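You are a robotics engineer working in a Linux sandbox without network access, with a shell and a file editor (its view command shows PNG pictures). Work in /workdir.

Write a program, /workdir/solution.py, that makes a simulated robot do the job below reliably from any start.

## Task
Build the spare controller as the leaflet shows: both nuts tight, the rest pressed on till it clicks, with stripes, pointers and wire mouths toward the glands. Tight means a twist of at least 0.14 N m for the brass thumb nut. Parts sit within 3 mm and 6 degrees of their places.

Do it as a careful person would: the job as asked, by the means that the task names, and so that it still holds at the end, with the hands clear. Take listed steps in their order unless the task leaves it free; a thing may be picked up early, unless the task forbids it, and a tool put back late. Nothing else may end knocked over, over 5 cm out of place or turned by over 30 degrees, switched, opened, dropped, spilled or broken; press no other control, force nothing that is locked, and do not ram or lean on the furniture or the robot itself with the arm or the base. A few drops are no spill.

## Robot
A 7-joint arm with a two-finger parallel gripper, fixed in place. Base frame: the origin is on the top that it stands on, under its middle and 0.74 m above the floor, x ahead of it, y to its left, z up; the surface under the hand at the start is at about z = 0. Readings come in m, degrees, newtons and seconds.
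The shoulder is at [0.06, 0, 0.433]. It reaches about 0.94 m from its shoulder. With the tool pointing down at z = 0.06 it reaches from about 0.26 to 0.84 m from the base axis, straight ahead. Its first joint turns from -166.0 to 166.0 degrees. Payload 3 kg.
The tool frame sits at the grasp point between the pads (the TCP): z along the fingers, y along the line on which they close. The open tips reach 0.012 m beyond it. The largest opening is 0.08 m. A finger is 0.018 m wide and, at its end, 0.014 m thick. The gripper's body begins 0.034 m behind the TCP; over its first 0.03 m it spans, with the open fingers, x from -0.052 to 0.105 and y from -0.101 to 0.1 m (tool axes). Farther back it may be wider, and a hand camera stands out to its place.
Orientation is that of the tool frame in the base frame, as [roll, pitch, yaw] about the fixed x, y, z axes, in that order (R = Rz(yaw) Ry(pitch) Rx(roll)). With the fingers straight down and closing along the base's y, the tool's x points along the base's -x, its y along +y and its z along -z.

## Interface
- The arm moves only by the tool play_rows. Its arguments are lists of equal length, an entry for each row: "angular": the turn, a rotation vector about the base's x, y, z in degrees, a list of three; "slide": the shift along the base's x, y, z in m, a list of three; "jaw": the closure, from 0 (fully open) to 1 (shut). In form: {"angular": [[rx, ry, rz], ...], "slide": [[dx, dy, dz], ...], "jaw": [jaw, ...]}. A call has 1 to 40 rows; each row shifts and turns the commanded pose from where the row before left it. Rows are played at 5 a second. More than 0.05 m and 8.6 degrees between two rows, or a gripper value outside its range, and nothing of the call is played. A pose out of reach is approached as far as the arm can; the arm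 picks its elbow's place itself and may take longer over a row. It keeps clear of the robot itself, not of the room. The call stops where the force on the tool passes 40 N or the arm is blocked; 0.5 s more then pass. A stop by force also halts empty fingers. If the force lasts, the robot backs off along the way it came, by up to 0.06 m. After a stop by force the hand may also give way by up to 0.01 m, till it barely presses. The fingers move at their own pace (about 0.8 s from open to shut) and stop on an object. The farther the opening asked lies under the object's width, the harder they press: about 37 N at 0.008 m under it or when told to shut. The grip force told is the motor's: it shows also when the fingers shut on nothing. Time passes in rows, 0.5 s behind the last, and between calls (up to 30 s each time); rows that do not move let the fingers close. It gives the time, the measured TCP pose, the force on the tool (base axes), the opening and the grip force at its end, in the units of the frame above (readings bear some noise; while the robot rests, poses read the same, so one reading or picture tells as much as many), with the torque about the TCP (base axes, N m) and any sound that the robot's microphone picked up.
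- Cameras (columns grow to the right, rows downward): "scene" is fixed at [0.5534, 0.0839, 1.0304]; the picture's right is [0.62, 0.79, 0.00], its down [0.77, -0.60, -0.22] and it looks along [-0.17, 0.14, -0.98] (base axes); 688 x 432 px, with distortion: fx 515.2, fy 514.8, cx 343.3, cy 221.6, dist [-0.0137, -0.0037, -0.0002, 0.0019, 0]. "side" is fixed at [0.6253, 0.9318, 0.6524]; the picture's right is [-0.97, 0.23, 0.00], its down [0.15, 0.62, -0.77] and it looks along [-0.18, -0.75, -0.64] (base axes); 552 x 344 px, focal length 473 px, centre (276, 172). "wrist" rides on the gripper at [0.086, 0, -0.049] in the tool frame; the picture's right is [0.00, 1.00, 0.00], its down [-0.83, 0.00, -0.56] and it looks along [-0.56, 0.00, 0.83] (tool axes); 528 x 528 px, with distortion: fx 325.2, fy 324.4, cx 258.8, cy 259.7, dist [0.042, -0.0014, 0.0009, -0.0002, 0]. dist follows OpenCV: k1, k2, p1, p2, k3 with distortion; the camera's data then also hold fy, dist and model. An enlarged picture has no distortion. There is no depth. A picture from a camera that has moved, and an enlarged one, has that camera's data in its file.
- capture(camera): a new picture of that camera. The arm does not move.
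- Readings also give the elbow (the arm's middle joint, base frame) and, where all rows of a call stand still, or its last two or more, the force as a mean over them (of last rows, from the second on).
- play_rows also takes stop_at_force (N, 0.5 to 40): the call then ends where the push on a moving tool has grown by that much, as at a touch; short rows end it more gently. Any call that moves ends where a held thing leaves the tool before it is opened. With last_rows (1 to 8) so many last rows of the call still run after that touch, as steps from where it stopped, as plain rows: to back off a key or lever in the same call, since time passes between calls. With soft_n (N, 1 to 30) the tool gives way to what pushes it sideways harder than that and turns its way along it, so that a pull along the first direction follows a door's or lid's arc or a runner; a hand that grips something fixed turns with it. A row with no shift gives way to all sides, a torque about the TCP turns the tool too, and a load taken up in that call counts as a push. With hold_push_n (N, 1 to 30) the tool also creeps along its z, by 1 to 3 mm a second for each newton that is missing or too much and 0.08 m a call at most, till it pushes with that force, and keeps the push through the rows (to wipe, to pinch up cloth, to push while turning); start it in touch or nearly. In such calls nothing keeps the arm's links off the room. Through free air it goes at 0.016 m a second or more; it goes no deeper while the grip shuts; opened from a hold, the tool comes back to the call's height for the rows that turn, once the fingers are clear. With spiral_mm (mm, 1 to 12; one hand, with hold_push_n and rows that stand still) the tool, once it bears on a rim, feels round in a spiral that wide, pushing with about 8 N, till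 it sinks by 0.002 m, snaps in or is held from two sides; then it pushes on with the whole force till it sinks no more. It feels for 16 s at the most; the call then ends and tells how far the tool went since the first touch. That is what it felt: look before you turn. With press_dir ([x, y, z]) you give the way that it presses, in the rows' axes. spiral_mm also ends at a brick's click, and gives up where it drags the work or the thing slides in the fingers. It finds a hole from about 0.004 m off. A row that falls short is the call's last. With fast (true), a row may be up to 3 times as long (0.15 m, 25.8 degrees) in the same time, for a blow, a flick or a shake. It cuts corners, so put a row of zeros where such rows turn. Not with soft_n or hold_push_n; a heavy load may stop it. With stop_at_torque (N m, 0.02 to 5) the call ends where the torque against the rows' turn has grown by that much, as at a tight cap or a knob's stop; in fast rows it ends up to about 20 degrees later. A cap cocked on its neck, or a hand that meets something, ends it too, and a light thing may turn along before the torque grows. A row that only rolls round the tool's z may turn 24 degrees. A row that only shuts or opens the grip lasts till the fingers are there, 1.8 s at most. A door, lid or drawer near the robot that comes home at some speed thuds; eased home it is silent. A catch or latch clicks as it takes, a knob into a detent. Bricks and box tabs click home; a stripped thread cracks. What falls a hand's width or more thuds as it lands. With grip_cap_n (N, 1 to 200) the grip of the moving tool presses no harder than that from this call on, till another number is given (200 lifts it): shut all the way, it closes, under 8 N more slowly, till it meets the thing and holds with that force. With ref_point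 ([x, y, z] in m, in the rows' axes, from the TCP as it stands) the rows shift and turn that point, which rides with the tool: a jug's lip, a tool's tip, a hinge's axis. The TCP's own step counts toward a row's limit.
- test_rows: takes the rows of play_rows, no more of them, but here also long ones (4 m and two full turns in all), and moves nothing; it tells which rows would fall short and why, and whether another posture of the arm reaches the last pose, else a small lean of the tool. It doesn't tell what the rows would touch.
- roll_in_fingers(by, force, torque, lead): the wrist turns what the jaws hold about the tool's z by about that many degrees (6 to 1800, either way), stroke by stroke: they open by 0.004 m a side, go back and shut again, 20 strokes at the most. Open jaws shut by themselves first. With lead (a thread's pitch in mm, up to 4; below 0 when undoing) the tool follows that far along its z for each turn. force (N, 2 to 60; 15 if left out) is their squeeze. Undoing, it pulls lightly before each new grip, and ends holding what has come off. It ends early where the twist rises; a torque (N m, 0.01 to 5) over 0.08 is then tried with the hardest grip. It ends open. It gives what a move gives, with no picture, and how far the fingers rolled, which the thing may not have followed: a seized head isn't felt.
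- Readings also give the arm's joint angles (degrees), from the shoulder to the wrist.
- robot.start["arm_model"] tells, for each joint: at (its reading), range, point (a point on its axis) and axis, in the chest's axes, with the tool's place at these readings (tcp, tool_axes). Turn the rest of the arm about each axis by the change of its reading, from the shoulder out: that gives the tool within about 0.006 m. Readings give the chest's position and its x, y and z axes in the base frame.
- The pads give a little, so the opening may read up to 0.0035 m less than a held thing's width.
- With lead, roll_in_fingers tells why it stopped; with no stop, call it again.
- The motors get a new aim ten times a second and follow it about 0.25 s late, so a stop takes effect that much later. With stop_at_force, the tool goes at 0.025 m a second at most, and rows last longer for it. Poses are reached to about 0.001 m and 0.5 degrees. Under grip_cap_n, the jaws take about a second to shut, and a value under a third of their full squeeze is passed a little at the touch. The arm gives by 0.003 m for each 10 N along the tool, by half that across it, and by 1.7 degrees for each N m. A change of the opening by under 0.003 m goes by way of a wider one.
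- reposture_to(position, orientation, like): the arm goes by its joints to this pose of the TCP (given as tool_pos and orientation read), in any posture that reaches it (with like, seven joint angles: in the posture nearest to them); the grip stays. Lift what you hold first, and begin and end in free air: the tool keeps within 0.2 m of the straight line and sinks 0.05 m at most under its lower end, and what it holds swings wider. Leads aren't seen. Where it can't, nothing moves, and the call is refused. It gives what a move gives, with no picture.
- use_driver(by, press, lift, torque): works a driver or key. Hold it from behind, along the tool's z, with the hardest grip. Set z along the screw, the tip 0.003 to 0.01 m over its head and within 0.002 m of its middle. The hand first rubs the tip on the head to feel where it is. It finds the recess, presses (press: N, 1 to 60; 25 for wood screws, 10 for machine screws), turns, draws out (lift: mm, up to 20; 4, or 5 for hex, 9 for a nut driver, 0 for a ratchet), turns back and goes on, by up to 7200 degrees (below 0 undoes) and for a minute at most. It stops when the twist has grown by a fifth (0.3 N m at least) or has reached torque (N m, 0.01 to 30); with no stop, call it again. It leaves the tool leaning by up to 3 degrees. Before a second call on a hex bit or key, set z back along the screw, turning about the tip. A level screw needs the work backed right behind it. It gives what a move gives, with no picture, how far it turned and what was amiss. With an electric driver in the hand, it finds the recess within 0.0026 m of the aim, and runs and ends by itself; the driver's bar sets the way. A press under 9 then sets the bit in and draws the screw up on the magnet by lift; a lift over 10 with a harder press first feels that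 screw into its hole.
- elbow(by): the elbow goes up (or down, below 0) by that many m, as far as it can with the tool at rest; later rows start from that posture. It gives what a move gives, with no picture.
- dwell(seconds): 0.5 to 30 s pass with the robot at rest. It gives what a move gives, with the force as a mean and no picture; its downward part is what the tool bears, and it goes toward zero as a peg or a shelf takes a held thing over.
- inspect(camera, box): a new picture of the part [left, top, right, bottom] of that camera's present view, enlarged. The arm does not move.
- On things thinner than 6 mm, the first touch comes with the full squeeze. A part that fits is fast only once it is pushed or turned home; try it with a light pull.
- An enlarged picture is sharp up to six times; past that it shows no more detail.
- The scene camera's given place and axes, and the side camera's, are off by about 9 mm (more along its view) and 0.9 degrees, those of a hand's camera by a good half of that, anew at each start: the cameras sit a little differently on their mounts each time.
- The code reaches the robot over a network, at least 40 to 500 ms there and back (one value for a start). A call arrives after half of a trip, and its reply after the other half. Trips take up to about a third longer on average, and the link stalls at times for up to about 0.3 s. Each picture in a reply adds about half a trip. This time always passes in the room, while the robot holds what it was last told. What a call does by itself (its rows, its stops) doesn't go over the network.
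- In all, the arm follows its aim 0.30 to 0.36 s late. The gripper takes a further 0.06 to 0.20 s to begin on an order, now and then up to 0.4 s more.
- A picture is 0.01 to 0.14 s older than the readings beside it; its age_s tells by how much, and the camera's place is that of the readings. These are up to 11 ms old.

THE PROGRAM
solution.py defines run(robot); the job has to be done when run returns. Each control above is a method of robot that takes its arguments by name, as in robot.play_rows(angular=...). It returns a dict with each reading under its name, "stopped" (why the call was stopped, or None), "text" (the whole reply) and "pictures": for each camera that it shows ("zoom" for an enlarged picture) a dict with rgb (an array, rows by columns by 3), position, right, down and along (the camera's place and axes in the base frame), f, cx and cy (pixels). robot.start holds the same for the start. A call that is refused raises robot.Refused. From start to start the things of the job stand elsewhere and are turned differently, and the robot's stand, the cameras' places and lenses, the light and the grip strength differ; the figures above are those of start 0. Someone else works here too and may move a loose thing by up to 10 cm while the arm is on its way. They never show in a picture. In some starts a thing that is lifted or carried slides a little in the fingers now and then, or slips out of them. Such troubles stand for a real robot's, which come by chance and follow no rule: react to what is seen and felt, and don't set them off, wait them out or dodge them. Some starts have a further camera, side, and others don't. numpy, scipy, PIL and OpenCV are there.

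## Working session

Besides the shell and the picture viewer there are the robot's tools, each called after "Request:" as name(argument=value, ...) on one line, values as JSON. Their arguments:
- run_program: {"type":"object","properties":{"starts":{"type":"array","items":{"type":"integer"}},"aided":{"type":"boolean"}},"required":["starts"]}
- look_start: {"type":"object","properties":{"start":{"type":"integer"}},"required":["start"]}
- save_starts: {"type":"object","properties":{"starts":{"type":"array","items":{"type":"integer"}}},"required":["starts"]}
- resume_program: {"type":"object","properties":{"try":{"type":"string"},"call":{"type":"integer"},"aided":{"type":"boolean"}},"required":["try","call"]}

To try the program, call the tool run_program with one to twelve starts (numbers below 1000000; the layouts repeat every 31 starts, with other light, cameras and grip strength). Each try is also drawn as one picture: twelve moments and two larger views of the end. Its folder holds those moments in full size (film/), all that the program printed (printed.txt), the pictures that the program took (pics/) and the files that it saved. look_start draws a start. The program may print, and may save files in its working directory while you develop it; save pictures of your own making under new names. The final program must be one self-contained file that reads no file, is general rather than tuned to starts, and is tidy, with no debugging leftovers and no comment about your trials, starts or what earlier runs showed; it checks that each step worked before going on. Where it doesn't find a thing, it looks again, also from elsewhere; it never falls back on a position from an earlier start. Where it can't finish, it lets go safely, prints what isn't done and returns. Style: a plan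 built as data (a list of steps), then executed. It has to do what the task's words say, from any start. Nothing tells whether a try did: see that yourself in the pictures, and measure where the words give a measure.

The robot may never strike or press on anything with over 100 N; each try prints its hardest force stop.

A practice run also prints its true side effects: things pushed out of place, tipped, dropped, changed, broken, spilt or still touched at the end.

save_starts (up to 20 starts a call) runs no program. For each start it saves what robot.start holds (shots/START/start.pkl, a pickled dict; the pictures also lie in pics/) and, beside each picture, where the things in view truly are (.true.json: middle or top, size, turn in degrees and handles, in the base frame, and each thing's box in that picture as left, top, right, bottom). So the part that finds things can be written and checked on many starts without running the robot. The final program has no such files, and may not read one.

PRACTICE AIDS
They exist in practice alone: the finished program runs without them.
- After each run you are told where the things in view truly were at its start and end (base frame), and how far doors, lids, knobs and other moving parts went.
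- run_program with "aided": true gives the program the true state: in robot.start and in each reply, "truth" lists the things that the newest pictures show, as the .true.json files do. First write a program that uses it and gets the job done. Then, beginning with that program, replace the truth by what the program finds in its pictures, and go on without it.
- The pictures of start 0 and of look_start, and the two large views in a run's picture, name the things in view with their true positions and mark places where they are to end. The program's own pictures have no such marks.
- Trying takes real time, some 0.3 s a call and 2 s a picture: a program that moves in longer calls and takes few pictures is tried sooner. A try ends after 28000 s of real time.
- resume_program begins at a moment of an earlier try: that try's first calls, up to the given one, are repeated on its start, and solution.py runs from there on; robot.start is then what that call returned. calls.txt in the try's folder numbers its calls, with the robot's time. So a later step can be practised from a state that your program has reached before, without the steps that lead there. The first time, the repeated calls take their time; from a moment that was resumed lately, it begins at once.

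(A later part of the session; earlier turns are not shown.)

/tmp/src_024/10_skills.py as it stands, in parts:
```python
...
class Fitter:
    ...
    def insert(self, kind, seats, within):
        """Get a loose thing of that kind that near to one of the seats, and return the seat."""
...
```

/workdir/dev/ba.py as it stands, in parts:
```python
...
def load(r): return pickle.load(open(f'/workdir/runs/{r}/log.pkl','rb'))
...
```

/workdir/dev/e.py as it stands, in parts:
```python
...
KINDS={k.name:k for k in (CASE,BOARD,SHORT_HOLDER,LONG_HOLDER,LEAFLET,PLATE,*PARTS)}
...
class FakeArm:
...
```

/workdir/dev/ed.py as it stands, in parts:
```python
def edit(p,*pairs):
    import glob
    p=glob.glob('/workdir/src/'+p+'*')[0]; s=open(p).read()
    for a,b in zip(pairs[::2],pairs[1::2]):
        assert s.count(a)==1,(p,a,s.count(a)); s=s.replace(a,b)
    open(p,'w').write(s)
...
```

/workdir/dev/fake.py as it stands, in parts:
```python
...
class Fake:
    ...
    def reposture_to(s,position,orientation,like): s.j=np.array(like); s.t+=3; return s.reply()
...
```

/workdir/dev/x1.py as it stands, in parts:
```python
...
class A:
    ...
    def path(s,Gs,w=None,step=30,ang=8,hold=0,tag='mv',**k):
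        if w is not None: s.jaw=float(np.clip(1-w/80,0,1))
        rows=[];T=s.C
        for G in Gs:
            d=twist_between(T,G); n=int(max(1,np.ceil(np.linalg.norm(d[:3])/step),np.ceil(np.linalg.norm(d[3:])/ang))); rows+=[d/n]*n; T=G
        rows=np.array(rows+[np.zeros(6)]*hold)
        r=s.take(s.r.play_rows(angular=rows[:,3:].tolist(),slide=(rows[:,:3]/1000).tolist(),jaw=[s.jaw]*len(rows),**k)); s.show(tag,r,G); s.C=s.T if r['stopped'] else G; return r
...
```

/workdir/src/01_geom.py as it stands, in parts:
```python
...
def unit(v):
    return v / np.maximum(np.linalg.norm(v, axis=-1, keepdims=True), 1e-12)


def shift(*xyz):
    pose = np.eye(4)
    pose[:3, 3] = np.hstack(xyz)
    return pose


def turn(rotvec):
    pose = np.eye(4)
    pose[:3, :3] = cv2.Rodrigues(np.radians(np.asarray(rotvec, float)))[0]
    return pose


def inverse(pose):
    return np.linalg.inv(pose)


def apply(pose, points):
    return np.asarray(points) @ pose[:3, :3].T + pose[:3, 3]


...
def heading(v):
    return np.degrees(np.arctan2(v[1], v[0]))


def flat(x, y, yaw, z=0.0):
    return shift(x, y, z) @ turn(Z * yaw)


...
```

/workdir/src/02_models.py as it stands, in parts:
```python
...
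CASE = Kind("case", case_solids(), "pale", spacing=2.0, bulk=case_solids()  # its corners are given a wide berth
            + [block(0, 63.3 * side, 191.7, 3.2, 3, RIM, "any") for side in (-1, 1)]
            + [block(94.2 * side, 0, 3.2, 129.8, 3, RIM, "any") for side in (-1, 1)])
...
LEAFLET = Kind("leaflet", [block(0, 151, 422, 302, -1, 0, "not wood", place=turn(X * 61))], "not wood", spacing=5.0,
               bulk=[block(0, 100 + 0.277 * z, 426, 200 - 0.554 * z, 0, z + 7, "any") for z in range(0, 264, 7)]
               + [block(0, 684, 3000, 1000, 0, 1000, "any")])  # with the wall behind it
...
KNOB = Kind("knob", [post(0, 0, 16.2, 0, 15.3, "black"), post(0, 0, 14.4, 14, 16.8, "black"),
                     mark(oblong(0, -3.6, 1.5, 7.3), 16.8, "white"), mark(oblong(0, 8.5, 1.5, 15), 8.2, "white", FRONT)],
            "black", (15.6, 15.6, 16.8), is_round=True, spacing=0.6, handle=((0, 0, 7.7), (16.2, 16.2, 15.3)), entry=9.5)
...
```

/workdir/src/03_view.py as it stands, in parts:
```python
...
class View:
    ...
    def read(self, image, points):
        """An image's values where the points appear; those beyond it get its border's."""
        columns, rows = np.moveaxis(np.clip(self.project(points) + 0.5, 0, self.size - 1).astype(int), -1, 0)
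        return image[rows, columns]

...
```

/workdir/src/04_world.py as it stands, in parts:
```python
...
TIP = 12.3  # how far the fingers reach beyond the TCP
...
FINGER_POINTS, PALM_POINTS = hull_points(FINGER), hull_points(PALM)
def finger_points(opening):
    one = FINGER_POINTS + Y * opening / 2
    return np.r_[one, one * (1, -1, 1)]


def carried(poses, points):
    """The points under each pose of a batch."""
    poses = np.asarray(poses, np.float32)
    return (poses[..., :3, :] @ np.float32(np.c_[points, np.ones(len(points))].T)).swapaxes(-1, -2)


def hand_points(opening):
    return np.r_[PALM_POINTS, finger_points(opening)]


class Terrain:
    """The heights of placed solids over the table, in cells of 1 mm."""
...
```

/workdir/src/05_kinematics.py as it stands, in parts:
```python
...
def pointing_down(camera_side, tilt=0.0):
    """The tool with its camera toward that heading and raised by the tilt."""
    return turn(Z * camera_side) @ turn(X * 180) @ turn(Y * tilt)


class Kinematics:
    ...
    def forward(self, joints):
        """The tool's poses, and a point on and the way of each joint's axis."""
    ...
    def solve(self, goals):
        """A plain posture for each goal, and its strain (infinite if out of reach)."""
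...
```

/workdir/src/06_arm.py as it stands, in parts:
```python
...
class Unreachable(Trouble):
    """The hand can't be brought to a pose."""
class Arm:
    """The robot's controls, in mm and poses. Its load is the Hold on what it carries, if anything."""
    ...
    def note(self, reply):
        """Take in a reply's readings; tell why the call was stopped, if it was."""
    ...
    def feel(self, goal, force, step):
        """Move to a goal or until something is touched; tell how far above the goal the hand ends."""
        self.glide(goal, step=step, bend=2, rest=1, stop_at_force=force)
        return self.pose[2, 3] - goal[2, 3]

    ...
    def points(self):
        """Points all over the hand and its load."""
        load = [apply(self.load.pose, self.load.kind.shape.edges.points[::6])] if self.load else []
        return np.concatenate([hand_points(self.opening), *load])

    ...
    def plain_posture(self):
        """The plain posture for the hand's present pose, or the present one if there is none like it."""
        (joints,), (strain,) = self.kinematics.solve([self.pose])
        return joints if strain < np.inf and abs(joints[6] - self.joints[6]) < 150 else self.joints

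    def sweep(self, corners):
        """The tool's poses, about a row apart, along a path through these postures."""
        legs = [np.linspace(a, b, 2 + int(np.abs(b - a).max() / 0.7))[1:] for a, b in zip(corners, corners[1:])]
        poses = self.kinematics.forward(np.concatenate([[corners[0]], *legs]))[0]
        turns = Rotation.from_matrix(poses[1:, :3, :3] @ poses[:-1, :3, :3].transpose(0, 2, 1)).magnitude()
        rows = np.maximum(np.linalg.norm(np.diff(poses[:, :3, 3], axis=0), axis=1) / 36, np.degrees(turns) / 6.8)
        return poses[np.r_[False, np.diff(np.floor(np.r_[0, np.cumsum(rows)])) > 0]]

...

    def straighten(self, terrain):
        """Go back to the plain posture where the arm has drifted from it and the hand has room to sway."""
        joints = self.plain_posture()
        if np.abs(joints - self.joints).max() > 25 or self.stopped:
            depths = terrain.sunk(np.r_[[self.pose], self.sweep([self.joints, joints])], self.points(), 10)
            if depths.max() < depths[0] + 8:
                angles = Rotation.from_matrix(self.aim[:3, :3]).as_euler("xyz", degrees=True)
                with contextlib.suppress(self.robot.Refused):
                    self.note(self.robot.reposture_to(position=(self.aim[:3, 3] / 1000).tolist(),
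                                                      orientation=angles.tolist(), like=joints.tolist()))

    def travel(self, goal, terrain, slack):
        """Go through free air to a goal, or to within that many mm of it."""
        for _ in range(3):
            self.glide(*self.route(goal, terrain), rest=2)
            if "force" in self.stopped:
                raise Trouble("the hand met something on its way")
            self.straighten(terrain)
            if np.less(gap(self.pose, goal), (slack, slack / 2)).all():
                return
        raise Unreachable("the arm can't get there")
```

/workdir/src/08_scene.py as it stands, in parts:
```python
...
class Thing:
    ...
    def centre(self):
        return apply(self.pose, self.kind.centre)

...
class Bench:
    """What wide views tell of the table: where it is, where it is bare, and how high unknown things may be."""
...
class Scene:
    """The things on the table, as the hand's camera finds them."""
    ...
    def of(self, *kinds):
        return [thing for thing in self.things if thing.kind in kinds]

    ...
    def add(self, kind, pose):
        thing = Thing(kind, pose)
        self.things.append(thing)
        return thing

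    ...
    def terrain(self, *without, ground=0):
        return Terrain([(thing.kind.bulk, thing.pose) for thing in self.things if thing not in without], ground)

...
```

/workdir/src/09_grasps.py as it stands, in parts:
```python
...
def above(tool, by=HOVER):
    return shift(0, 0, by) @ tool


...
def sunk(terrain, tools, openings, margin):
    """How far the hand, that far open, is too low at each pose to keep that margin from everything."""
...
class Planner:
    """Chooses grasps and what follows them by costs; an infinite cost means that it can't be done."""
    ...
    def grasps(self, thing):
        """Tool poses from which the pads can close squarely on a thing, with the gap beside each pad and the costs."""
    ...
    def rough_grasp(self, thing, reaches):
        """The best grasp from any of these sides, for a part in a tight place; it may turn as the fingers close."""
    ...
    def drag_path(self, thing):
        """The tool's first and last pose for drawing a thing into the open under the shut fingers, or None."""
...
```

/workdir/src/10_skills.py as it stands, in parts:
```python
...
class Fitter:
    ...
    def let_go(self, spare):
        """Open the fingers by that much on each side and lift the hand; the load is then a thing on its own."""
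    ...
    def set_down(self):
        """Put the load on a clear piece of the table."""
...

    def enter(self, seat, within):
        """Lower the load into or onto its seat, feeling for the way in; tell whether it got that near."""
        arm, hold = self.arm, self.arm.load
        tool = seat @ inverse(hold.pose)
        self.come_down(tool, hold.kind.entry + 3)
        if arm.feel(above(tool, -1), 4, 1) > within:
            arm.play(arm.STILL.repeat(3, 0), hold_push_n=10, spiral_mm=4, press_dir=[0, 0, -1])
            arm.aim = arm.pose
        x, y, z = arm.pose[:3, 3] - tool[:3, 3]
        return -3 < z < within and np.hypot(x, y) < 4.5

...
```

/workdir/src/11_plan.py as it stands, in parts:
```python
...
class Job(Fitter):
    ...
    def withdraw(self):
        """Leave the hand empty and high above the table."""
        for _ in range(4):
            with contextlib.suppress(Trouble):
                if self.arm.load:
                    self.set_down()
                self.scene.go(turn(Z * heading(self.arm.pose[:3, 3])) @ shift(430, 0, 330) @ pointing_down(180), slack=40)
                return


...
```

```bash
cd /workdir/dev; export OMP_NUM_THREADS=1; grep -l "states.pkl" *.py; cat > s3.py <<'E'
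from e import *
def state_scene(run,title=None):
    S_=pickle.load(open(glob.glob(f'/workdir/runs/{run}*/states.pkl')[0],'rb'))
    st=[s for s in S_.values() if title is None or s['title'].startswith(title)][-1 if title is None else 0]
    D=dict(start=st['start'],nominal=st['nominal']); S=Scene(FakeArm(D)); S.things=[]
    for n,p,l in st['things']: S.add(KINDS[n],p).seat=l if isinstance(l,np.ndarray) else None
    S.case=S.of(CASE)[0]; S.mount=st['mount']; S.wood=st['wood']
    B=S.bench=Bench.__new__(Bench); rows,columns=np.indices(np.array(Terrain.CELLS)//5); B.places=np.dstack([columns+.5,rows+.5,0*rows])*5+np.r_[Terrain.CORNER,0]
    B.heights=cv2.resize(np.int16(st['heights']),Terrain.CELLS[::-1],interpolation=cv2.INTER_NEAREST); B.bare,B.top=(np.unpackbits(st[k]).reshape(rows.shape)>0 for k in('bare','top'))
    return S
E
cat > k2.py <<'E'
from s3 import *
S=state_scene('030_start106'); P=Planner(S); K=S.arm.kinematics
knob=max(S.of(KNOB),key=lambda t:t.centre[0]); print(knob.centre, apply(inverse(S.of(LEAFLET)[0].pose),knob.centre), apply(inverse(S.of(LEAFLET)[0].pose),0*Z))
b=heading(knob.centre)
T=S.terrain(knob)
for side in range(0,360,15):
    row=''
    for tilt in range(-50,61,5):
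        t=(shift(knob.centre+Z*8)@pointing_down(b+side,tilt))[None]
        a=K.solve(t)[1][0]<np.inf; c=K.solve(above(t))[1][0]<np.inf; d=sunk(T,t,24,0)[0]
        row+=('B' if a and c else 'l' if a else '.') if d<3 else ('x' if a else ' ')
    print(f'{side:3d}',row)
print(len(P.grasps(knob)[0]),[P.rough_grasp(knob,r).cost for r in P.ROUGH_REACHES],P.drag_path(knob))
E
python3 k2.py
```

```text
hook.py
r1.py
t.py
[860.89 176.9    8.54] [-243.39   37.95    8.54] [ 491.67 -443.83   -0.  ]
  0               xxxxxxx  
 15               xxxxxx   
 30                        
 45                      xx
 60                        
 75                        
 90                        
105                        
120                        
135 xxxxx                  
150 xxxxxxx                
165 xxxxxxx                
180 xxxxxxx                
195 xxxxxxx                
210 xxxxxxx                
225 xxxxx                  
240                     .  
255                     .  
270                        
285                        
300                        
315                 xxxxxxx
330               xxxxxxxxx
345               xxxxxxx  
0 [np.float64(inf), np.float64(inf), np.float64(inf), np.float64(inf), np.float64(inf)] None
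```

```bash
cd /workdir/dev; export OMP_NUM_THREADS=1; cat > k3.py <<'E'
from s3 import *
S=state_scene('030_start106'); P=Planner(S); K=S.arm.kinematics
knob=max(S.of(KNOB),key=lambda t:t.centre[0]); b=heading(knob.centre-X*60)
T=S.terrain(knob)
tilts=(-30,-22,-12,0,15,30,42)
for side in range(0,360,10):
    row=''
    for bank in (-27,-21,-15,15,21,27):
      for tilt in tilts:
        t=(shift(knob.centre+Z*10)@turn(Z*(b+side))@turn(X*bank)@pointing_down(0,tilt))[None]
        a=K.solve(t)[1][0]<np.inf; c=K.solve(above(t))[1][0]<np.inf; d=T.sunk(t,PALM_POINTS,7)[0]
        row+=('B' if a and c else 'l' if a else '.') if d<3 else (str(min(9,int(d/4))) if a else ' ')
      row+=' | '
    print(f'{side:3d}',row)
print(S.bench.heights[177+1100-150:177+1100+150:15,861+400-150:861+400+200:15])
E
python3 k3.py
```

```text
  0      99 |      99 |      99 |      99 |      99 |      9  | 
 10     999 |     999 |     999 |      9  |         |         | 
 20     999 |     999 |     999 |         |         |         | 
 30     9 9 |     999 | .   99  |         |         |         | 
 40      99 |      99 | .    99 |         |         |         | 
 50     999 |     999 | .   999 |         |         |         | 
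 60     999 |     999 |     999 | .       |         |         | 
 70    9999 |    9999 |     99  | .       |         |         | 
 80   99999 |    999  |     9   | ..      |         |         | 
 90   9999  |   999   |         | .       |         |         | 
100  9999   | 9999    |   9     |         |         |         | 
110 9999    | 9999    | 999     |         |         |         | 
120 9999    | 9999    | 999     |         |         |         | 
130 9999    | 999     | 999     |         |         |         | 
140 999     | 999     | 999     |         |         |         | 
150 999     | 999     | 999     |         |         |         | 
160 999     | 999     | 999     | 9       | 9       |         | 
170 99      | 99      | 99      | 99      | 9       | 9       | 
180 99      | 99      | 99      | 99      | 99      | 99      | 
190 9       | 9       | 99      | 99      | 99      | 99      | 
200         | 9       | 9       | 999     | 999     | 999     | 
210         |         |         | 999  .  | 999     | 999     | 
220         |         |         | 999  .  | 999     | 999     | 
230         |         |         | 999     | 999     | 9999    | 
240         |         |         | 999     | 9999    | 9999    | 
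250         |         |         | 999     | 9999    | 9999    | 
260         |         |         |   9     | 9999    | 99999   | 
270         |         |         |         |  9999   | 999999  | 
280         |         |         |     9   |   9999  |  999998 | 
290         |         |         |     99  |    9999 |   99999 | 
300         |         |         |     999 |    9999 |    9999 | 
310         |         |         |     999 |     999 |    9999 | 
320         |         |         |     999 |     999 |     999 | 
330         |       9 |       9 |     999 |     999 |     999 | 
340       9 |      99 |      99 |     999 |     999 |     999 | 
350      99 |      99 |      99 |     999 |     999 |     999 | 
[[ 0  0  0  0  0  0  0  0  0  0  0  0  0  0  0  0  0  0  0  0  0  0  0  0]
 [ 0  0  0  0  0  0  0  0  0  0  0  0  0  0  0  0  0  0  0  0  0  0  0  0]
 [ 0  0  0  0  0  0  0  0  0  0  0  0  0  0  0  0  0  0  0  0  0  0  0  0]
 [ 0  0  0  0  0  0  0  0  0  0  0  0  0  0  0  0  0  0  0 20  0  0  0  0]
 [ 0  0  0  0  0  0  0  0  0  0  0  0  0  0  0  0  0  0  0  0  0  0  0  0]
 [ 0  0  0  0  0  0  0  0  0  0  0  0  0  0  0  0  0  0  0  0  0  0  0  0]
 [ 0  0  0  0  0  0  0  0  0  0  0  0  0  0  0  0  0  0  0  0  0  0  0  0]
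 [ 0  0  0  0  0  0  0  0  0  0  0  0  0  0  0  0  0  0  0  0  0  0  0 10]
 [ 0  0  0  0  0  0  0  0  0  0  0  0  0  0  0  0  0  0  0  0  0  0  0  0]
 [ 0  0  0  0  0  0  0  0  0  0  0  0  0  0  0  0  0  0  0  0  0  0  0  0]
 [ 0  0  0  0  0  0  0  0  0  0  0  0  0  0  0  0  0  0  0  0  0  0  0  0]
 [ 0  0  0  0  0  0  0  0  0  0  0  0  0  0  0  0  0  0  0  0  0  0  0  0]
 [ 0  0  0  0  0  0  0  0  0  0  0  0  0  0  0  0  0  0  0  0  0  0  0  0]
 [ 0  0  0  0  0  0  0  0  0  0  0  0  0  0  0  0  0  0  0  0  0  0  0  0]
 [ 0  0  0  0  0  0  0  0  0  0  0  0  0  0  0  0  0  0  0  0  0  0  0  0]
 [ 0  0  0  0  0  0  0  0  0  0  0  0  0  0  0  0  0  0  0  0  0  0  0  0]
 [ 0  0  0  0  0  0  0  0  0  0  0  0  0  0  0  0  0  0  0  0  0  0  0  0]
 [ 0  0  0  0  0  0  0  0  0  0  0  0  0  0  0  0  0  0  0  0  0  0  0  0]
 [ 0  0  0  0  0  0  0  0  0  0  0  0  0  0  0  0  0  0  0  0  0  0  0  0]
 [ 0  0  0  0  0  0  0  0  0  0  0  0  0  0  0  0  0  0  0  0  0  0  0  0]]
```

```bash
cd /workdir/dev; export OMP_NUM_THREADS=1; grep -A12 '"leaflet"' ../shots/137/pics/000_scene.true.json | tr -d '\n ' | cut -c1-400; echo; python3 - <<'E'
import json
T=json.load(open('/workdir/shots/137/pics/000_scene.true.json')); T=T if isinstance(T,list) else T['things']
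print([t for t in T if t['name']=='leaflet'])
E
cat > k4.py <<'E'
from s3 import *
S=state_scene('030_start106'); P=Planner(S); K=S.arm.kinematics
knob=max(S.of(KNOB),key=lambda t:t.centre[0]); b=heading(knob.centre-X*60); L=S.of(LEAFLET)[0].pose
def clear(tools,pts):
    p=carried(inverse(L)@tools,pts)
    d1=(p[...,2]*np.cos(np.radians(61))-p[...,1]*np.sin(np.radians(61))); d2=-211-p[...,0]
    return np.where((d1>0)&(d2>0),np.hypot(d1,d2),np.maximum(d1,d2)).min(1)
par=np.array([(s,k,t) for s in range(0,360,5) for k in range(-30,31,3) for t in range(-45,76,4)])
R=np.array([turn(Z*(b+s))@turn(X*k)@pointing_down(0,t) for s,k,t in par])
for name,opening in (('grasp',24),('press',0),('hook',80),('openpress',80)):
    T=R.copy(); out=np.sign(T[:,:3,1]@unit(knob.centre))
    tips=np.array([(x,y,TIP) for x in (-9,9) for y in (0,14)])
    if name=='grasp': T[:,:3,3]=knob.centre+Z*6-T[:,:3,2]*8
    if name=='press': T[:,:3,3]=knob.centre+Z*8.4-T[:,:3,2]*TIP-T[:,:3,0]*9*np.sign(par[:,2:3])-T[:,:3,1]*10*out[:,None]
    if name=='hook': T[:,:3,3]=knob.centre+Z*6-T[:,:3,2]*8-T[:,:3,1]*29*out[:,None]
    if name=='openpress': T[:,:3,3]=knob.centre+Z*8.4-T[:,:3,2]*TIP-T[:,:3,0]*9*np.sign(par[:,2:3])-T[:,:3,1]*42*out[:,None]
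    c=clear(T,hand_points(opening)); low=carried(T,PALM_POINTS)[...,2].min(1); ok=np.flatnonzero((c>-12)&(low>4))
    J,st=K.solve(T[ok]); good=ok[st<np.inf]; o=np.argsort(-c[good])[:8]
    print(name,len(ok),len(good))
    for i in o: print('  ',par[good[i]],c[good[i]].round(1),low[good[i]].round(),st[st<np.inf][i].round(1),J[st<np.inf][i].round())
E
python3 k4.py; ls ../runs/037_start137/pics | tail -8
```

```text
{"time_s":0.0,"things":[{"name":"circuitboard","centre":[0.702,0.42,0.013],"size":[0.166,0.104,0.026],"yaw":5.0,"tilt":0,"foot_top_z":[0.0,0.026],"box":[274,285,368,372]},{"name":"capacitor","centre":[0.632,0.157,0.02],"size":[0.022,0.022,0.041],"yaw":134.0,"tilt":90,"foot_top_z":[0.007,0.034],"box":[282,190,296,211]},{"name":"capacitor","centre":[0.368,0.272,0.011],"size":[0.022,0.022,0.041],"yaw

[{'name': 'leaflet', 'centre': [0.727, -0.034, 0.133], 'size': [0.42, 0.193, 0.265], 'yaw': -135.0, 'tilt': 0, 'foot_top_z': [0.0, 0.265], 'box': [93, -3, 279, 253]}]
grasp 4890 179
   [ 40 -27   3] -1.4 5.0 2.0 [  16.   88.   -3.   40.  -28.   36. -196.]
   [ 40 -24   3] -1.8 11.0 2.3 [  14.   90.    2.   36.  -30.   40. -199.]
   [305   0  51] -2.2 8.0 2.4 [ 21.  93.  -7.  34. -60.  46. -73.]
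   [ 95 -18 -25] -2.2 10.0 4.6 [ 26.  93. -26.  35.  -4.  40. 109.]
   [ 35 -27   3] -2.4 5.0 1.9 [  17.   92.   -3.   33.  -28.   42. -192.]
   [310  -6  51] -2.6 6.0 2.4 [ 21.  93.  -7.  34. -60.  46. -81.]
   [310  -6  47] -2.6 12.0 2.4 [ 21.  93.  -8.  33. -53.  45. -86.]
   [ 95 -21 -25] -2.9 4.0 5.0 [ 30.  91. -31.  43.   3.  33. 109.]
press 6734 551
   [ 45 -27  -1] 11.2 7.0 2.1 [  17.   90.   -1.   36.  -31.   41. -199.]
   [ 95 -18 -29] 7.6 6.0 6.0 [ 34.  93. -39.  42.   9.  38. 109.]
   [ 95 -15 -25] 7.3 15.0 4.1 [ 26.  90. -23.  40.  -7.  41. 109.]
   [100 -12 -29] 6.6 10.0 3.5 [ 23.  91. -14.  35. -22.  46. 109.]
   [ 95 -18 -25] 6.4 9.0 4.5 [ 30.  88. -28.  46.  -1.  35. 109.]
   [100 -15 -29] 5.7 8.0 4.1 [ 28.  88. -24.  44. -11.  38. 109.]
   [100 -12 -25] 5.5 18.0 2.3 [ 18.  88.  -3.  38. -30.  44. 109.]
   [ 90 -18 -21] 5.3 13.0 4.6 [ 29.  89. -28.  44.   5.  37. 109.]
hook 4995 164
   [225  21   3] 3.4 6.0 1.1 [ 18.  88.  -3.  39. -22.  44. -24.]
   [230  21   7] 2.3 4.0 1.3 [ 18.  90.  -3.  34. -24.  48. -28.]
   [ 45 -21  -1] 2.3 7.0 3.0 [  11.   87.   11.   43.  -40.   42. -199.]
   [225  18   3] 1.9 13.0 1.2 [ 17.  91.  -2.  33. -18.  48. -28.]
   [ 40 -21  -1] 1.7 7.0 2.1 [  16.   89.    1.   36.  -26.   45. -199.]
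   [ 45 -18  -1] 1.4 14.0 5.5 [   4.   91.   30.   38.  -57.   50. -199.]
   [220  15  -1] 0.3 21.0 1.1 [ 16.  90.  -2.  34. -14.  47. -27.]
   [215  21  -1] -0.0 7.0 1.3 [ 18.  91.  -2.  34. -21.  46. -16.]
openpress 6910 586
   [230  21   7] 16.2 5.0 1.1 [ 19.  88.  -3.  39. -24.  47. -26.]
   [ 45 -21  -5] 15.2 6.0 3.9 [  13.   92.   15.   32.  -43.   52. -199.]
   [230  18   7] 14.6 13.0 1.3 [ 19.  91.  -2.  32. -20.  51. -30.]
   [ 75 -15 -13] 14.2 16.0 5.6 [ 37.  87. -37.  52.  28.  41. 109.]
   [ 80 -12 -17] 13.7 21.0 5.0 [ 34.  87. -33.  49.  17.  45. 109.]
   [225  15   3] 13.6 23.0 1.4 [ 18.  93.  -2.  28. -14.  53. -31.]
   [235  18  11] 13.4 10.0 1.8 [ 21.  93.  -7.  28. -17.  54. -35.]
   [ 75 -12 -13] 13.3 24.0 5.5 [ 34.  88. -36.  48.  26.  46. 109.]
755_zoom.json
755_zoom.png
757_zoom.json
757_zoom.png
759_zoom.json
759_zoom.png
761_zoom.json
761_zoom.png
```

```bash
cd /workdir/dev; export OMP_NUM_THREADS=1; python3 - <<'E'
s=open('k4.py').read()
s=s[:s.index("for name,opening")]+'''
for opening in (0,20,40,60,80):
    T=R.copy(); out=np.sign(T[:,:3,1]@unit(knob.centre))
    T[:,:3,3]=knob.centre+Z*8.4-T[:,:3,2]*TIP-T[:,:3,0]*9*np.sign(par[:,2:3])-T[:,:3,1]*(opening/2+2)*out[:,None]
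    c=clear(T,hand_points(opening)); low=carried(T,PALM_POINTS)[...,2].min(1); fl=carried(T,finger_points(opening))[...,2].min(1); ok=np.flatnonzero((c>-12)&(low>4)&(fl>2))
    J,st=K.solve(T[ok]); good=ok[st<np.inf]; o=np.argsort(-c[good])[:8]
    print(opening,len(ok),len(good))
    for i in o: print('  ',par[good[i]],c[good[i]].round(1),low[good[i]].round(),fl[good[i]].round(),st[st<np.inf][i].round(1),J[st<np.inf][i].round())
'''
open('k5.py','w').write(s)
E
python3 k5.py; cd ..; python3 - <<'E'
import cv2,numpy as np,glob
P=sorted(glob.glob('runs/037_start137/pics/*.png'),key=lambda p:int(p.split('/')[-1].split('_')[0]))[-8:]
ims=[cv2.resize(cv2.imread(p),(400,400)) for p in P]
cv2.imwrite('/tmp/p.png',np.vstack([np.hstack(ims[:4]),np.hstack(ims[4:])]))
E
```

```text
0 6375 463
   [ 45 -30  -1] 11.6 5.0 9.0 2.3 [  17.   90.   -4.   36.  -32.   40. -197.]
   [100 -15 -29] 10.5 10.0 4.0 4.2 [ 25.  93. -20.  34. -15.  43. 109.]
   [100 -18 -29] 9.7 8.0 4.0 4.7 [ 30.  90. -29.  43.  -5.  35. 109.]
   [310  -9  43] 9.2 13.0 3.0 2.1 [ 21.  93.  -6.  32. -49.  49. -92.]
   [305  -3  51] 9.1 5.0 2.0 2.3 [ 22.  93.  -6.  34. -60.  49. -75.]
   [110  -9 -33] 9.0 4.0 5.0 2.3 [ 19.  92.  -4.  32. -38.  46. 104.]
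   [300   3  47] 8.9 11.0 3.0 2.1 [ 21.  92.  -6.  35. -55.  47. -72.]
   [305  -3  47] 8.8 11.0 3.0 2.1 [ 21.  92.  -6.  35. -55.  47. -79.]
20 5594 379
   [ 45 -24  -1] 11.1 13.0 2.0 4.5 [  10.   93.   19.   31.  -50.   48. -199.]
   [ 85 -15 -17] 3.0 21.0 3.0 4.7 [ 26.  92. -26.  34.   7.  46. 109.]
   [ 80 -15 -13] 0.9 24.0 4.0 5.2 [ 27.  93. -30.  33.  16.  47. 109.]
   [ 95 -12 -25] 0.9 18.0 2.0 3.5 [ 21.  93. -13.  30. -18.  49. 109.]
   [ 90 -12 -17] 0.6 27.0 4.0 2.6 [ 18.  93.  -4.  28. -18.  50. 108.]
   [ 90 -15 -17] 0.3 21.0 3.0 2.9 [ 22.  87. -13.  42. -10.  40. 109.]
   [ 95 -12 -21] 0.2 24.0 3.0 2.2 [ 18.  89.  -3.  35. -26.  46. 109.]
   [100  -9 -25] -0.5 20.0 4.0 2.5 [ 19.  93.  -7.  29. -23.  51. 103.]
40 4235 55
   [ 65 -15  -1] -1.3 29.0 2.0 5.7 [ 32.  89. -36.  45.  38.  42. 109.]
   [ 75 -12  -9] -1.5 31.0 3.0 5.3 [ 27.  92. -31.  34.  22.  50. 109.]
   [ 70 -12  -5] -2.5 34.0 4.0 5.9 [ 28.  92. -36.  36.  33.  49. 109.]
   [ 65 -12  -1] -3.0 36.0 5.0 6.3 [ 30.  92. -39.  38.  42.  48. 109.]
   [ 85  -9 -13] -3.6 35.0 4.0 2.5 [ 17.  93.  -4.  27. -13.  54. 108.]
   [85 -9 -9] -4.3 38.0 5.0 1.6 [ 16.  88.  -1.  36. -12.  49. 106.]
   [ 80 -12  -9] -4.5 31.0 3.0 2.7 [ 21.  86. -13.  42.   1.  44. 109.]
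   [ 70 -15  -1] -5.1 29.0 2.0 3.4 [ 25.  84. -20.  49.  18.  36. 109.]
60 4581 92
   [75 -9 -9] 2.4 36.0 2.0 4.5 [ 26.  89. -26.  37.  17.  51. 109.]
   [70 -9 -5] 1.8 39.0 4.0 5.1 [ 28.  90. -31.  38.  28.  51. 109.]
   [65 -9 -1] 1.7 41.0 5.0 5.6 [ 29.  90. -35.  40.  37.  50. 109.]
   [ 90  -6 -21] 0.8 28.0 3.0 2.6 [ 18.  94.  -3.  24. -21.  60. 108.]
   [ 90  -6 -17] 0.8 36.0 4.0 1.8 [ 17.  87.  -2.  37. -19.  53. 107.]
   [ 85  -6 -13] -0.9 41.0 5.0 2.0 [ 17.  90.  -2.  31. -15.  56. 108.]
   [80 -9 -9] -0.9 36.0 2.0 2.3 [ 20.  84. -10.  43.  -2.  46. 109.]
   [ 95  -3 -17] -1.6 39.0 8.0 1.4 [ 17.  91.  -2.  30. -18.  58.  99.]
80 4942 192
   [ 90  -3 -21] 8.7 30.0 5.0 2.1 [ 18.  89.  -2.  33. -22.  59. 108.]
   [ 80  -6 -13] 7.4 39.0 3.0 3.2 [ 23.  86. -17.  40.   3.  53. 109.]
   [65 -6 -1] 6.9 47.0 7.0 5.0 [ 29.  88. -31.  42.  34.  52. 109.]
   [75 -6 -9] 6.8 42.0 4.0 3.8 [ 25.  87. -21.  39.  13.  53. 109.]
   [70 -6 -5] 6.6 45.0 5.0 4.5 [ 27.  88. -26.  40.  24.  53. 109.]
   [ 95  -3 -25] 5.9 22.0 4.0 1.9 [ 19.  86.  -3.  40. -27.  55. 108.]
   [ 95  -3 -21] 5.9 30.0 5.0 1.4 [ 18.  84.  -3.  43. -24.  53. 105.]
   [ 95  -3 -29] 5.9 13.0 3.0 2.7 [ 22.  88.  -8.  37. -25.  57. 109.]
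```

```bash
cd /workdir; cat > dev/probe.py <<'E'
# probe.py START body.py : solution + START constant + body
import sys,pickle,base64,zlib,subprocess,numpy as np
st=pickle.load(open(f'/workdir/shots/{sys.argv[1]}/start.pkl','rb')); st.pop('truth',None)
st['pictures']={'wrist':{**st['pictures']['wrist'],'rgb':np.zeros((528,528,0))}}
open('/tmp/pr.py','w').write(f"\nimport base64,zlib,pickle\nnp.set_printoptions(precision=1,suppress=True,linewidth=200)\nSTART=pickle.loads(zlib.decompress(base64.b64decode({base64.b64encode(zlib.compress(pickle.dumps(st)))!r})))\n")
subprocess.run(['./mk','/tmp/pr.py',sys.argv[2]],cwd='/workdir')
E
cat > /tmp/b.py <<'E'
class Wrap:
    def __init__(s,r): s.r=r; s.Refused=r.Refused; s.start={**START,**{k:v for k,v in r.start.items() if k!='pictures'}}
    def __getattr__(s,n): return getattr(s.r,n)
def run(robot):
    print(robot.start['text']); arm=Arm(Wrap(robot))
    print('joints',arm.joints,'plain',arm.plain_posture(),arm.kinematics.solve([arm.pose]))
    angles=Rotation.from_matrix(arm.aim[:3,:3]).as_euler('xyz',degrees=True)
    try:
        r=robot.reposture_to(position=(arm.aim[:3,3]/1000).tolist(),orientation=angles.tolist(),like=arm.plain_posture().tolist()); print(r['text'])
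    except robot.Refused as e: print(e)
E
python3 dev/probe.py 138 /tmp/b.py
```

```text
(no output)
```

Request:
resume_program(try="037_start138", call=368)

```text
start 138: the program ran to its end; ended at 795 s after 1 calls; force stops 0; side effects: sc cap1 is still touched; picture: runs/039_start138/film.png
truly, at the start (base frame, m): circuit board middle [0.225, 0.091, 0.013], turned -40.0 degrees; capacitor middle [0.554, -0.247, 0.011], turned -77.0 degrees; capacitor middle [0.77, -0.095, 0.011], turned -42.0 degrees; relay middle [0.59, 0.03, 0.009], turned -176.0 degrees; blade fuse middle [0.797, -0.271, 0.004], turned 166.0 degrees; two-way terminal plug middle [0.481, -0.239, 0.012], turned 154.0 degrees; three-way terminal plug middle [0.31, -0.144, 0.012], turned 50.0 degrees; four-way terminal plug middle [0.506, -0.017, 0.02], turned -167.0 degrees; control knob middle [0.453, -0.11, 0.009], turned -64.0 degrees; control knob middle [0.373, -0.072, 0.009], turned 89.0 degrees; brass thumb nut middle [0.286, 0.175, 0.01], turned -158.0 degrees; brass thumb nut middle [0.497, -0.201, 0.01], turned 159.0 degrees; long parts holder middle [0.626, -0.18, 0.007], turned -45.0 degrees; short parts holder middle [0.706, -0.083, 0.007], turned -53.0 degrees
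truly, at the end (base frame, m): circuit board middle [0.456, 0.018, 0.029], turned -45.0 degrees; capacitor middle [0.454, 0.066, 0.04], turned -45.0 degrees; capacitor middle [0.587, 0.018, 0.11], turned -68.0 degrees; relay middle [0.59, 0.03, 0.009], turned -176.0 degrees; blade fuse middle [0.797, -0.271, 0.004], turned 166.0 degrees; two-way terminal plug middle [0.481, -0.239, 0.012], turned 154.0 degrees; three-way terminal plug middle [0.31, -0.144, 0.012], turned 50.0 degrees; four-way terminal plug middle [0.378, -0.233, 0.012], turned 180.0 degrees; control knob middle [0.453, -0.11, 0.009], turned -64.0 degrees; control knob middle [0.373, -0.072, 0.009], turned 89.0 degrees; brass thumb nut middle [0.431, 0.094, 0.027], turned -126.0 degrees; brass thumb nut middle [0.497, -0.043, 0.027], turned 136.0 degrees; leaflet middle [0.635, 0.197, 0.133], turned -45.0 degrees; short parts holder middle [0.706, -0.083, 0.007], turned -53.0 degrees; long parts holder middle [0.626, -0.18, 0.007], turned -45.0 degrees; pump casing middle [0.887, -0.293, 0.065], turned -45.0 degrees
t: 794.4
tool_pos: [0.5821, 0.0252, 0.127]
orientation: [179.3, -13.7, -53.1]
contact_force: [-0.2, -0.1, -1.0]
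ft_torque: [0.02, 0.02, 0.01]
gripper_width: 0.0207
grasp_force: 25.1
joint angles: [28.8, 50.3, -28.4, 96.3, -163.5, -32.5, 50.4]
elbow: [0.335, 0.1056, 0.579]
out of reach, approached as far as the arm can: row 12 (row 12: joint 5, 6 at its end (1 is at the shoulder); short by 0.007 m and 4.0 degrees)
joints allow a turn about the tool's z of: [70.0, -250.0]
chest position: [0.0001, -0.0001, 0.433]
chest axes: [[1.0, 0.0, 0.0], [0.0, 1.0, 0.0], [0.0, 0.0, 1.0]]
joints [  28.8   50.3  -28.4   96.3 -163.5  -32.5   50.4] plain [  5.7  29.4  -4.5 132.  -40.2  14.6 -86.3] (array([[  5.7,  29.4,  -4.5, 132. , -40.2,  14.6, -86.3]]), array([0.9]))
it found no way there; nothing moved
```

```bash
cd /workdir/dev; cat ed.py; cat > /tmp/e1.py <<'E'
import sys; sys.path.insert(0,'/workdir/dev')
from ed import *
edit('06','''    def straighten(self, terrain):''','''    def reposture(self, pose, joints):
        """Go by the joints to a pose, in that posture, if the robot finds a way."""
        angles = Rotation.from_matrix(pose[:3, :3]).as_euler("xyz", degrees=True)
        with contextlib.suppress(self.robot.Refused):
            reply = self.robot.reposture_to(position=(pose[:3, 3] / 1000).tolist(), orientation=angles.tolist(),
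                                            like=joints.tolist())
            self.aim = pose
            self.note(reply)

    def has_room(self, terrain, *corners):
        """Whether the hand comes hardly nearer to anything on a path from here through these postures."""
        depths = terrain.sunk(np.r_[[self.pose], self.sweep([self.joints, *corners])], self.points(), 10)
        return depths.max() < depths[0] + 8

    def straighten(self, terrain):''',
'''        if np.abs(joints - self.joints).max() > 25 or self.stopped:
            depths = terrain.sunk(np.r_[[self.pose], self.sweep([self.joints, joints])], self.points(), 10)
            if depths.max() < depths[0] + 8:
                angles = Rotation.from_matrix(self.aim[:3, :3]).as_euler("xyz", degrees=True)
                with contextlib.suppress(self.robot.Refused):
                    self.note(self.robot.reposture_to(position=(self.aim[:3, 3] / 1000).tolist(),
                                                      orientation=angles.tolist(), like=joints.tolist()))
''','''        if (np.abs(joints - self.joints).max() > 25 or self.stopped) and self.has_room(terrain, joints):
            self.reposture(self.aim, joints)

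    def unwind(self, terrain):
        """Get out of a wrung posture in short stages: the arm is lifted and tucked up, then the wrist is set right."""
        lifted = self.joints - (0, 12, 0, 0, 0, 0, 0)
        corners = [lifted] + [np.r_[lifted[0], self.TUCKED[1:last], lifted[last:]] for last in (4, 6)]
        for corner in corners if self.has_room(terrain, *corners) else ():
            for joints in np.linspace(self.joints, corner, 2 + int(np.abs(corner - self.joints).max() / 40))[1:]:
                self.reposture(self.kinematics.forward(joints[None])[0][0], joints)
''',
'''                return
        raise Unreachable("the arm can't get there")''','''                return
            if np.abs(self.joints - self.kinematics.solve([goal])[0][0])[[2, 4]].max() > 50:
                self.unwind(terrain)
        raise Unreachable("the arm can't get there")''')
edit('11','''        for _ in range(4):
            with contextlib.suppress(Trouble):
                if self.arm.load:
                    self.set_down()
''','''        for put_away in (self.set_down, self.set_down, self.set_down_here, self.set_down_here):
            with contextlib.suppress(Trouble):
                if self.arm.load:
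                    put_away()
''')
edit('10','''    def enter(self, seat, within):''','''    def set_down_here(self):
        """Put the load on whatever is under it."""
        self.arm.feel(above(self.arm.aim, -self.arm.aim[2, 3]), 3, 4)
        self.let_go(5)

    def enter(self, seat, within):''')
E
python3 /tmp/e1.py; cd ..; cat > /tmp/b.py <<'E'
class Wrap:
    def __init__(s,r): s.r=r; s.Refused=r.Refused; s.start={**START,**{k:v for k,v in r.start.items() if k!='pictures'}}
    def __getattr__(s,n):
        def f(**k):
            try: r=getattr(s.r,n)(**k)
            except s.Refused as e: print(n,'REFUSED',e,np.array(k.get('like',0))); raise
            print(n,r['t'],r['tool_pos'],r['orientation'],r['joint angles'],np.array(k.get('like',0)),r['stopped'],'out of reach' in r['text'],r['gripper_width']); return r
        return f
def run(robot):
    arm=Arm(Wrap(robot)); arm.jaw=1.0
    T=Terrain([(LEAFLET.bulk,flat(635,197,-45)@shift(0,-95,0))],45)
    here=arm.pose
    arm.travel(shift(521,-223,140)@pointing_down(150),T,6)
    print('again'); arm.travel(here,T,6)
E
python3 dev/probe.py 138 /tmp/b.py; grep -h "passe\|40 N\|40\.[0-9] N" runs/034_start126/full.txt runs/035_start127/full.txt | cut -c1-330 | head
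```

```text
def edit(p,*pairs):
    import glob
    p=glob.glob('/workdir/src/'+p+'*')[0]; s=open(p).read()
    for a,b in zip(pairs[::2],pairs[1::2]):
        assert s.count(a)==1,(p,a,s.count(a)); s=s.replace(a,b)
    open(p,'w').write(s)
def between(p,a,b):
    import glob
    s=open(glob.glob('/workdir/src/'+p+'*')[0]).read(); i=s.index(a); return s[i:s.index(b,i)]
551 1421 let_go 1 {'grip_cap_n': 200} [449.1 291.4  54.7] t6 F[-0.5, 0.1, -0.7] w34.1 stopped in row 1: the force on the tool passed its limit at 40 N (the readings are from after the stop); the commanded pose is now the measured one ## J[36, 38, 0, 131, -18, 15, -38] T[-0.01, 0.0, -0.03] g0.0
625 1601 pick 1 {'grip_cap_n': 200} [549.3 -22.8  12.5] t0 F[-0.5, -0.7, 1.0] w26.2 stopped in row 1: the force on the tool passed its limit at 40 N (the readings are from after the stop); the commanded pose is now the measured one ## J[0, 46, -1, 129, 10, 6, -10] T[-0.06, 0.06, -0.05] g0.7
181 425 enter 3 {'hold_push_n': 10, 'spiral_mm': 4, 'press_dir': [0, 0, -1]} [409.6 335.2  42.3] t1 F[1.9, -0.2, -0.3] w17.6 the tool went since the first touch: [-0.0016, -0.001, 0.0] | stopped in row 3: the force on the tool passed its limit at 40 N (the readings are from after the stop); the commanded pose is now the measured
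```

Request:
resume_program(try="037_start138", call=368)

```text
start 138: the program ran to its end; ended at 819 s after 12 calls; force stops 0; side effects: sc cap1 is still touched; picture: runs/040_start138/film.png
truly, at the start (base frame, m): circuit board middle [0.225, 0.091, 0.013], turned -40.0 degrees; capacitor middle [0.554, -0.247, 0.011], turned -77.0 degrees; capacitor middle [0.77, -0.095, 0.011], turned -42.0 degrees; relay middle [0.59, 0.03, 0.009], turned -176.0 degrees; blade fuse middle [0.797, -0.271, 0.004], turned 166.0 degrees; two-way terminal plug middle [0.481, -0.239, 0.012], turned 154.0 degrees; three-way terminal plug middle [0.31, -0.144, 0.012], turned 50.0 degrees; four-way terminal plug middle [0.506, -0.017, 0.02], turned -167.0 degrees; control knob middle [0.453, -0.11, 0.009], turned -64.0 degrees; control knob middle [0.373, -0.072, 0.009], turned 89.0 degrees; brass thumb nut middle [0.286, 0.175, 0.01], turned -158.0 degrees; brass thumb nut middle [0.497, -0.201, 0.01], turned 159.0 degrees; long parts holder middle [0.626, -0.18, 0.007], turned -45.0 degrees; short parts holder middle [0.706, -0.083, 0.007], turned -53.0 degrees
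truly, at the end (base frame, m): circuit board middle [0.456, 0.018, 0.029], turned -45.0 degrees; capacitor middle [0.454, 0.066, 0.04], turned -45.0 degrees; capacitor middle [0.588, 0.019, 0.11], turned -68.0 degrees; relay middle [0.59, 0.03, 0.009], turned -176.0 degrees; blade fuse middle [0.797, -0.271, 0.004], turned 166.0 degrees; two-way terminal plug middle [0.481, -0.239, 0.012], turned 154.0 degrees; three-way terminal plug middle [0.31, -0.144, 0.012], turned 50.0 degrees; four-way terminal plug middle [0.378, -0.233, 0.012], turned 180.0 degrees; control knob middle [0.453, -0.11, 0.009], turned -64.0 degrees; control knob middle [0.373, -0.072, 0.009], turned 89.0 degrees; brass thumb nut middle [0.431, 0.094, 0.027], turned -126.0 degrees; brass thumb nut middle [0.497, -0.043, 0.027], turned 136.0 degrees; leaflet middle [0.635, 0.197, 0.133], turned -45.0 degrees; short parts holder middle [0.706, -0.083, 0.007], turned -53.0 degrees; long parts holder middle [0.626, -0.18, 0.007], turned -45.0 degrees; pump casing middle [0.887, -0.293, 0.065], turned -45.0 degrees
play_rows 796.0 [0.5802, -0.011, 0.1275] [-176.7, -12.1, -73.9] [23.5, 49.5, -27.4, 96.8, -162.7, -32.6, 65.3] 0 None True 0.0207
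reposture_to REFUSED it found no way there; nothing moved [  1.7  29.1  -4.5 132.8 -36.7  13.8 -73.2]
reposture_to 797.3 [0.629, 0.0107, 0.2329] [-164.4, -10.1, -76.3] [24.8, 37.8, -29.5, 97.1, -159.7, -32.7, 62.7] [  23.5   37.5  -27.4   96.8 -162.7  -32.6   65.3] None False 0.0207
reposture_to 799.0 [0.4797, 0.1256, 0.3021] [-164.7, 4.7, -68.3] [26.0, 10.5, -17.1, 124.6, -160.0, -32.8, 62.8] [  24.1   10.4  -14.8  124.5 -161.2  -32.7   64. ] None False 0.0207
reposture_to 800.7 [0.2957, 0.1624, 0.3307] [-165.1, 6.6, -54.5] [23.0, -16.8, 0.3, 151.9, -162.3, -32.7, 64.7] [  23.5  -17.     0.   152.  -162.7  -32.6   65.3] None False 0.0207
reposture_to 802.3 [0.3578, 0.2501, 0.3586] [-151.7, 23.2, -80.3] [27.9, -16.6, -3.2, 150.8, -135.3, -16.4, 70.8] [  23.1  -16.8    0.2  151.9 -129.8  -17.2   64.8] None False 0.0207
reposture_to 804.0 [0.4389, 0.2642, 0.3932] [-153.0, 37.1, -114.2] [23.1, -17.0, 0.2, 152.2, -96.3, -1.7, 63.6] [ 23.2 -16.9   0.2 151.9 -97.4  -1.6  64.9] None False 0.0207
reposture_to 805.7 [0.4913, 0.222, 0.3997] [-167.8, 39.4, -157.5] [23.6, -17.0, -0.2, 151.9, -66.2, 14.1, 66.2] [ 23.3 -16.9   0.1 152.  -64.9  13.9  65.1] None False 0.0207
reposture_to 807.3 [0.4871, 0.1705, 0.3732] [-179.5, 24.7, 164.6] [25.7, -16.9, -2.1, 151.7, -33.7, 30.1, 66.2] [ 23.4 -17.    0.1 152.  -32.5  29.5  65.2] None False 0.0207
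reposture_to 809.0 [0.4312, 0.1613, 0.3391] [179.9, -0.1, 138.1] [23.3, -17.0, 0.2, 152.0, 0.2, 44.9, 65.2] [ 23.5 -17.    0.  152.    0.   45.   65.3] None False 0.0207
play_rows 812.7 [0.5216, -0.2229, 0.1398] [-179.8, -0.1, 149.9] [-12.0, 27.2, -11.8, 132.9, 14.6, 21.0, -6.0] 0 None False 0.0207
again
play_rows 818.6 [0.5827, 0.0256, 0.1274] [179.2, -13.8, -53.2] [0.9, 29.5, -0.1, 131.2, -45.1, 16.4, -82.8] 0 None False 0.0207
```

```bash
cd /workdir/dev; export OMP_NUM_THREADS=1; grep -n -A4 "^def ring" ../src/*.py; grep -n -A22 "^def find_leaflet" ../src/07_colour.py; cat > k6.py <<'E'
from s3 import *
import json
for r in sorted(glob.glob('/workdir/runs/03[0-5]*')):
    try: S=state_scene(os.path.basename(r))
    except Exception as e: continue
    n=int(r.split('start')[1])%31
    for f in sorted(glob.glob(f'/workdir/shots/{n}/pics/*.true.json')):
        T=[t for t in json.load(open(f))['things'] if t['name']=='leaflet']
        if T:
            L=S.of(LEAFLET)[0].pose; print(os.path.basename(r),n,apply(inverse(L),np.array(T[0]['centre'])*1000).round(1),round(T[0]['yaw']-heading(L[:3,0]),1),T[0]['size']); break
E
python3 k6.py
```

```text
../src/01_geom.py:109:def ring(middle, diameter, count=12):
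../src/01_geom.py-110-    return middle + np.c_[circle(0, 0, diameter, count), np.zeros(count)]
../src/01_geom.py-111-
../src/01_geom.py-112-
../src/01_geom.py-113-def block(x, y, width, depth, z0, z1, paint, **more):
209:def find_leaflet(views, case):
210-    """The pose of the leaflet that stands behind the case."""
211-    around = [mark(oblong(0, 20, 480, 100), 0.1, "wood"), mark(oblong(0, 40, 422, 80), 0.12, "any")]
212-    poses = np.array([case @ flat(x, y, yaw)
213-                      for x in range(-100, 161, 40) for y in range(110, 221, 15) for yaw in (-8, 0, 8)])
214-    pose = climb(Shape(LEAFLET.shape.solids + around), poses, views, np.array([8, 8, 0, 0, 0, 2]), (12, 2), 2500)[0][0]
215-    fits = [fit_edges(LEAFLET.shape, pose @ shift(x, 0, 0), views, (10, 6, 3), 10 * LEVEL + 1e-3)
216-            for x in (-28, -14, 0, 14, 28)]
217-    return max(fits, key=lambda fit: fit[1].mean())[0]
218-
219-
220-def calibrate(pose, views, nominal):
221-    """The case's pose and the camera's mount that make these views of the case agree."""
222-    corners, spread = CASE_BLOCK.corners, np.array([5, 5, 5, 0, 0, 1])
223-    seen = [apply(climb(CASE_BLOCK, pose[None], [view], spread, (1, 1), 5000, 16, 24)[0][0], corners) for view in views]
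224-    wanted = [(view.project(points), view.shows(points) / view.scale(pose[:3, 3])) for view, points in zip(views, seen)]
225-
226-    def misses(twists):
227-        for view in views:
228-            view.pose = view.tool @ nudged(nominal, twists[6:])
229-        points = apply(nudged(pose, twists[:6] * LEVEL), corners)
230-        errors = [(view.project(points) - pixels) * weights[:, None] for view, (pixels, weights) in zip(views, wanted)]
231-        return np.r_[np.ravel(errors), twists / np.r_[[20] * 6, 2, 2, 2, 0.2, 0.2, 0.2]]
030_start100 7 [ -1.1  95.  133. ] -0.1 [0.42, 0.193, 0.265]
030_start102 9 [  0.1  94.6 133. ] -0.7 [0.42, 0.193, 0.265]
030_start104 11 [ -0.8  91.9 133. ] -0.0 [0.42, 0.193, 0.265]
030_start105 12 [  1.4  95.3 133. ] 0.1 [0.42, 0.193, 0.265]
031_start108 15 [  0.6  94.  133. ] 0.2 [0.42, 0.193, 0.265]
031_start110 17 [ -0.9  94.1 133. ] 0.3 [0.42, 0.193, 0.265]
031_start113 20 [  0.8  94.5 133. ] 0.4 [0.42, 0.193, 0.265]
033_start115 22 [  1.4  93.9 133. ] 0.2 [0.42, 0.193, 0.265]
033_start117 24 [  1.   93.9 133. ] -0.0 [0.42, 0.193, 0.265]
034_start123 30 [ -0.3  92.9 133. ] -0.4 [0.42, 0.193, 0.265]
034_start124 0 [  1.4  92.7 133. ] 0.6 [0.42, 0.193, 0.265]
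035_start127 3 [ -0.4  94.1 133. ] -0.2 [0.42, 0.193, 0.265]
035_start130 6 [  1.3  95.  133. ] 0.1 [0.42, 0.193, 0.265]
035_start131 7 [ -0.4  95.5 133. ] -0.1 [0.42, 0.193, 0.265]
```

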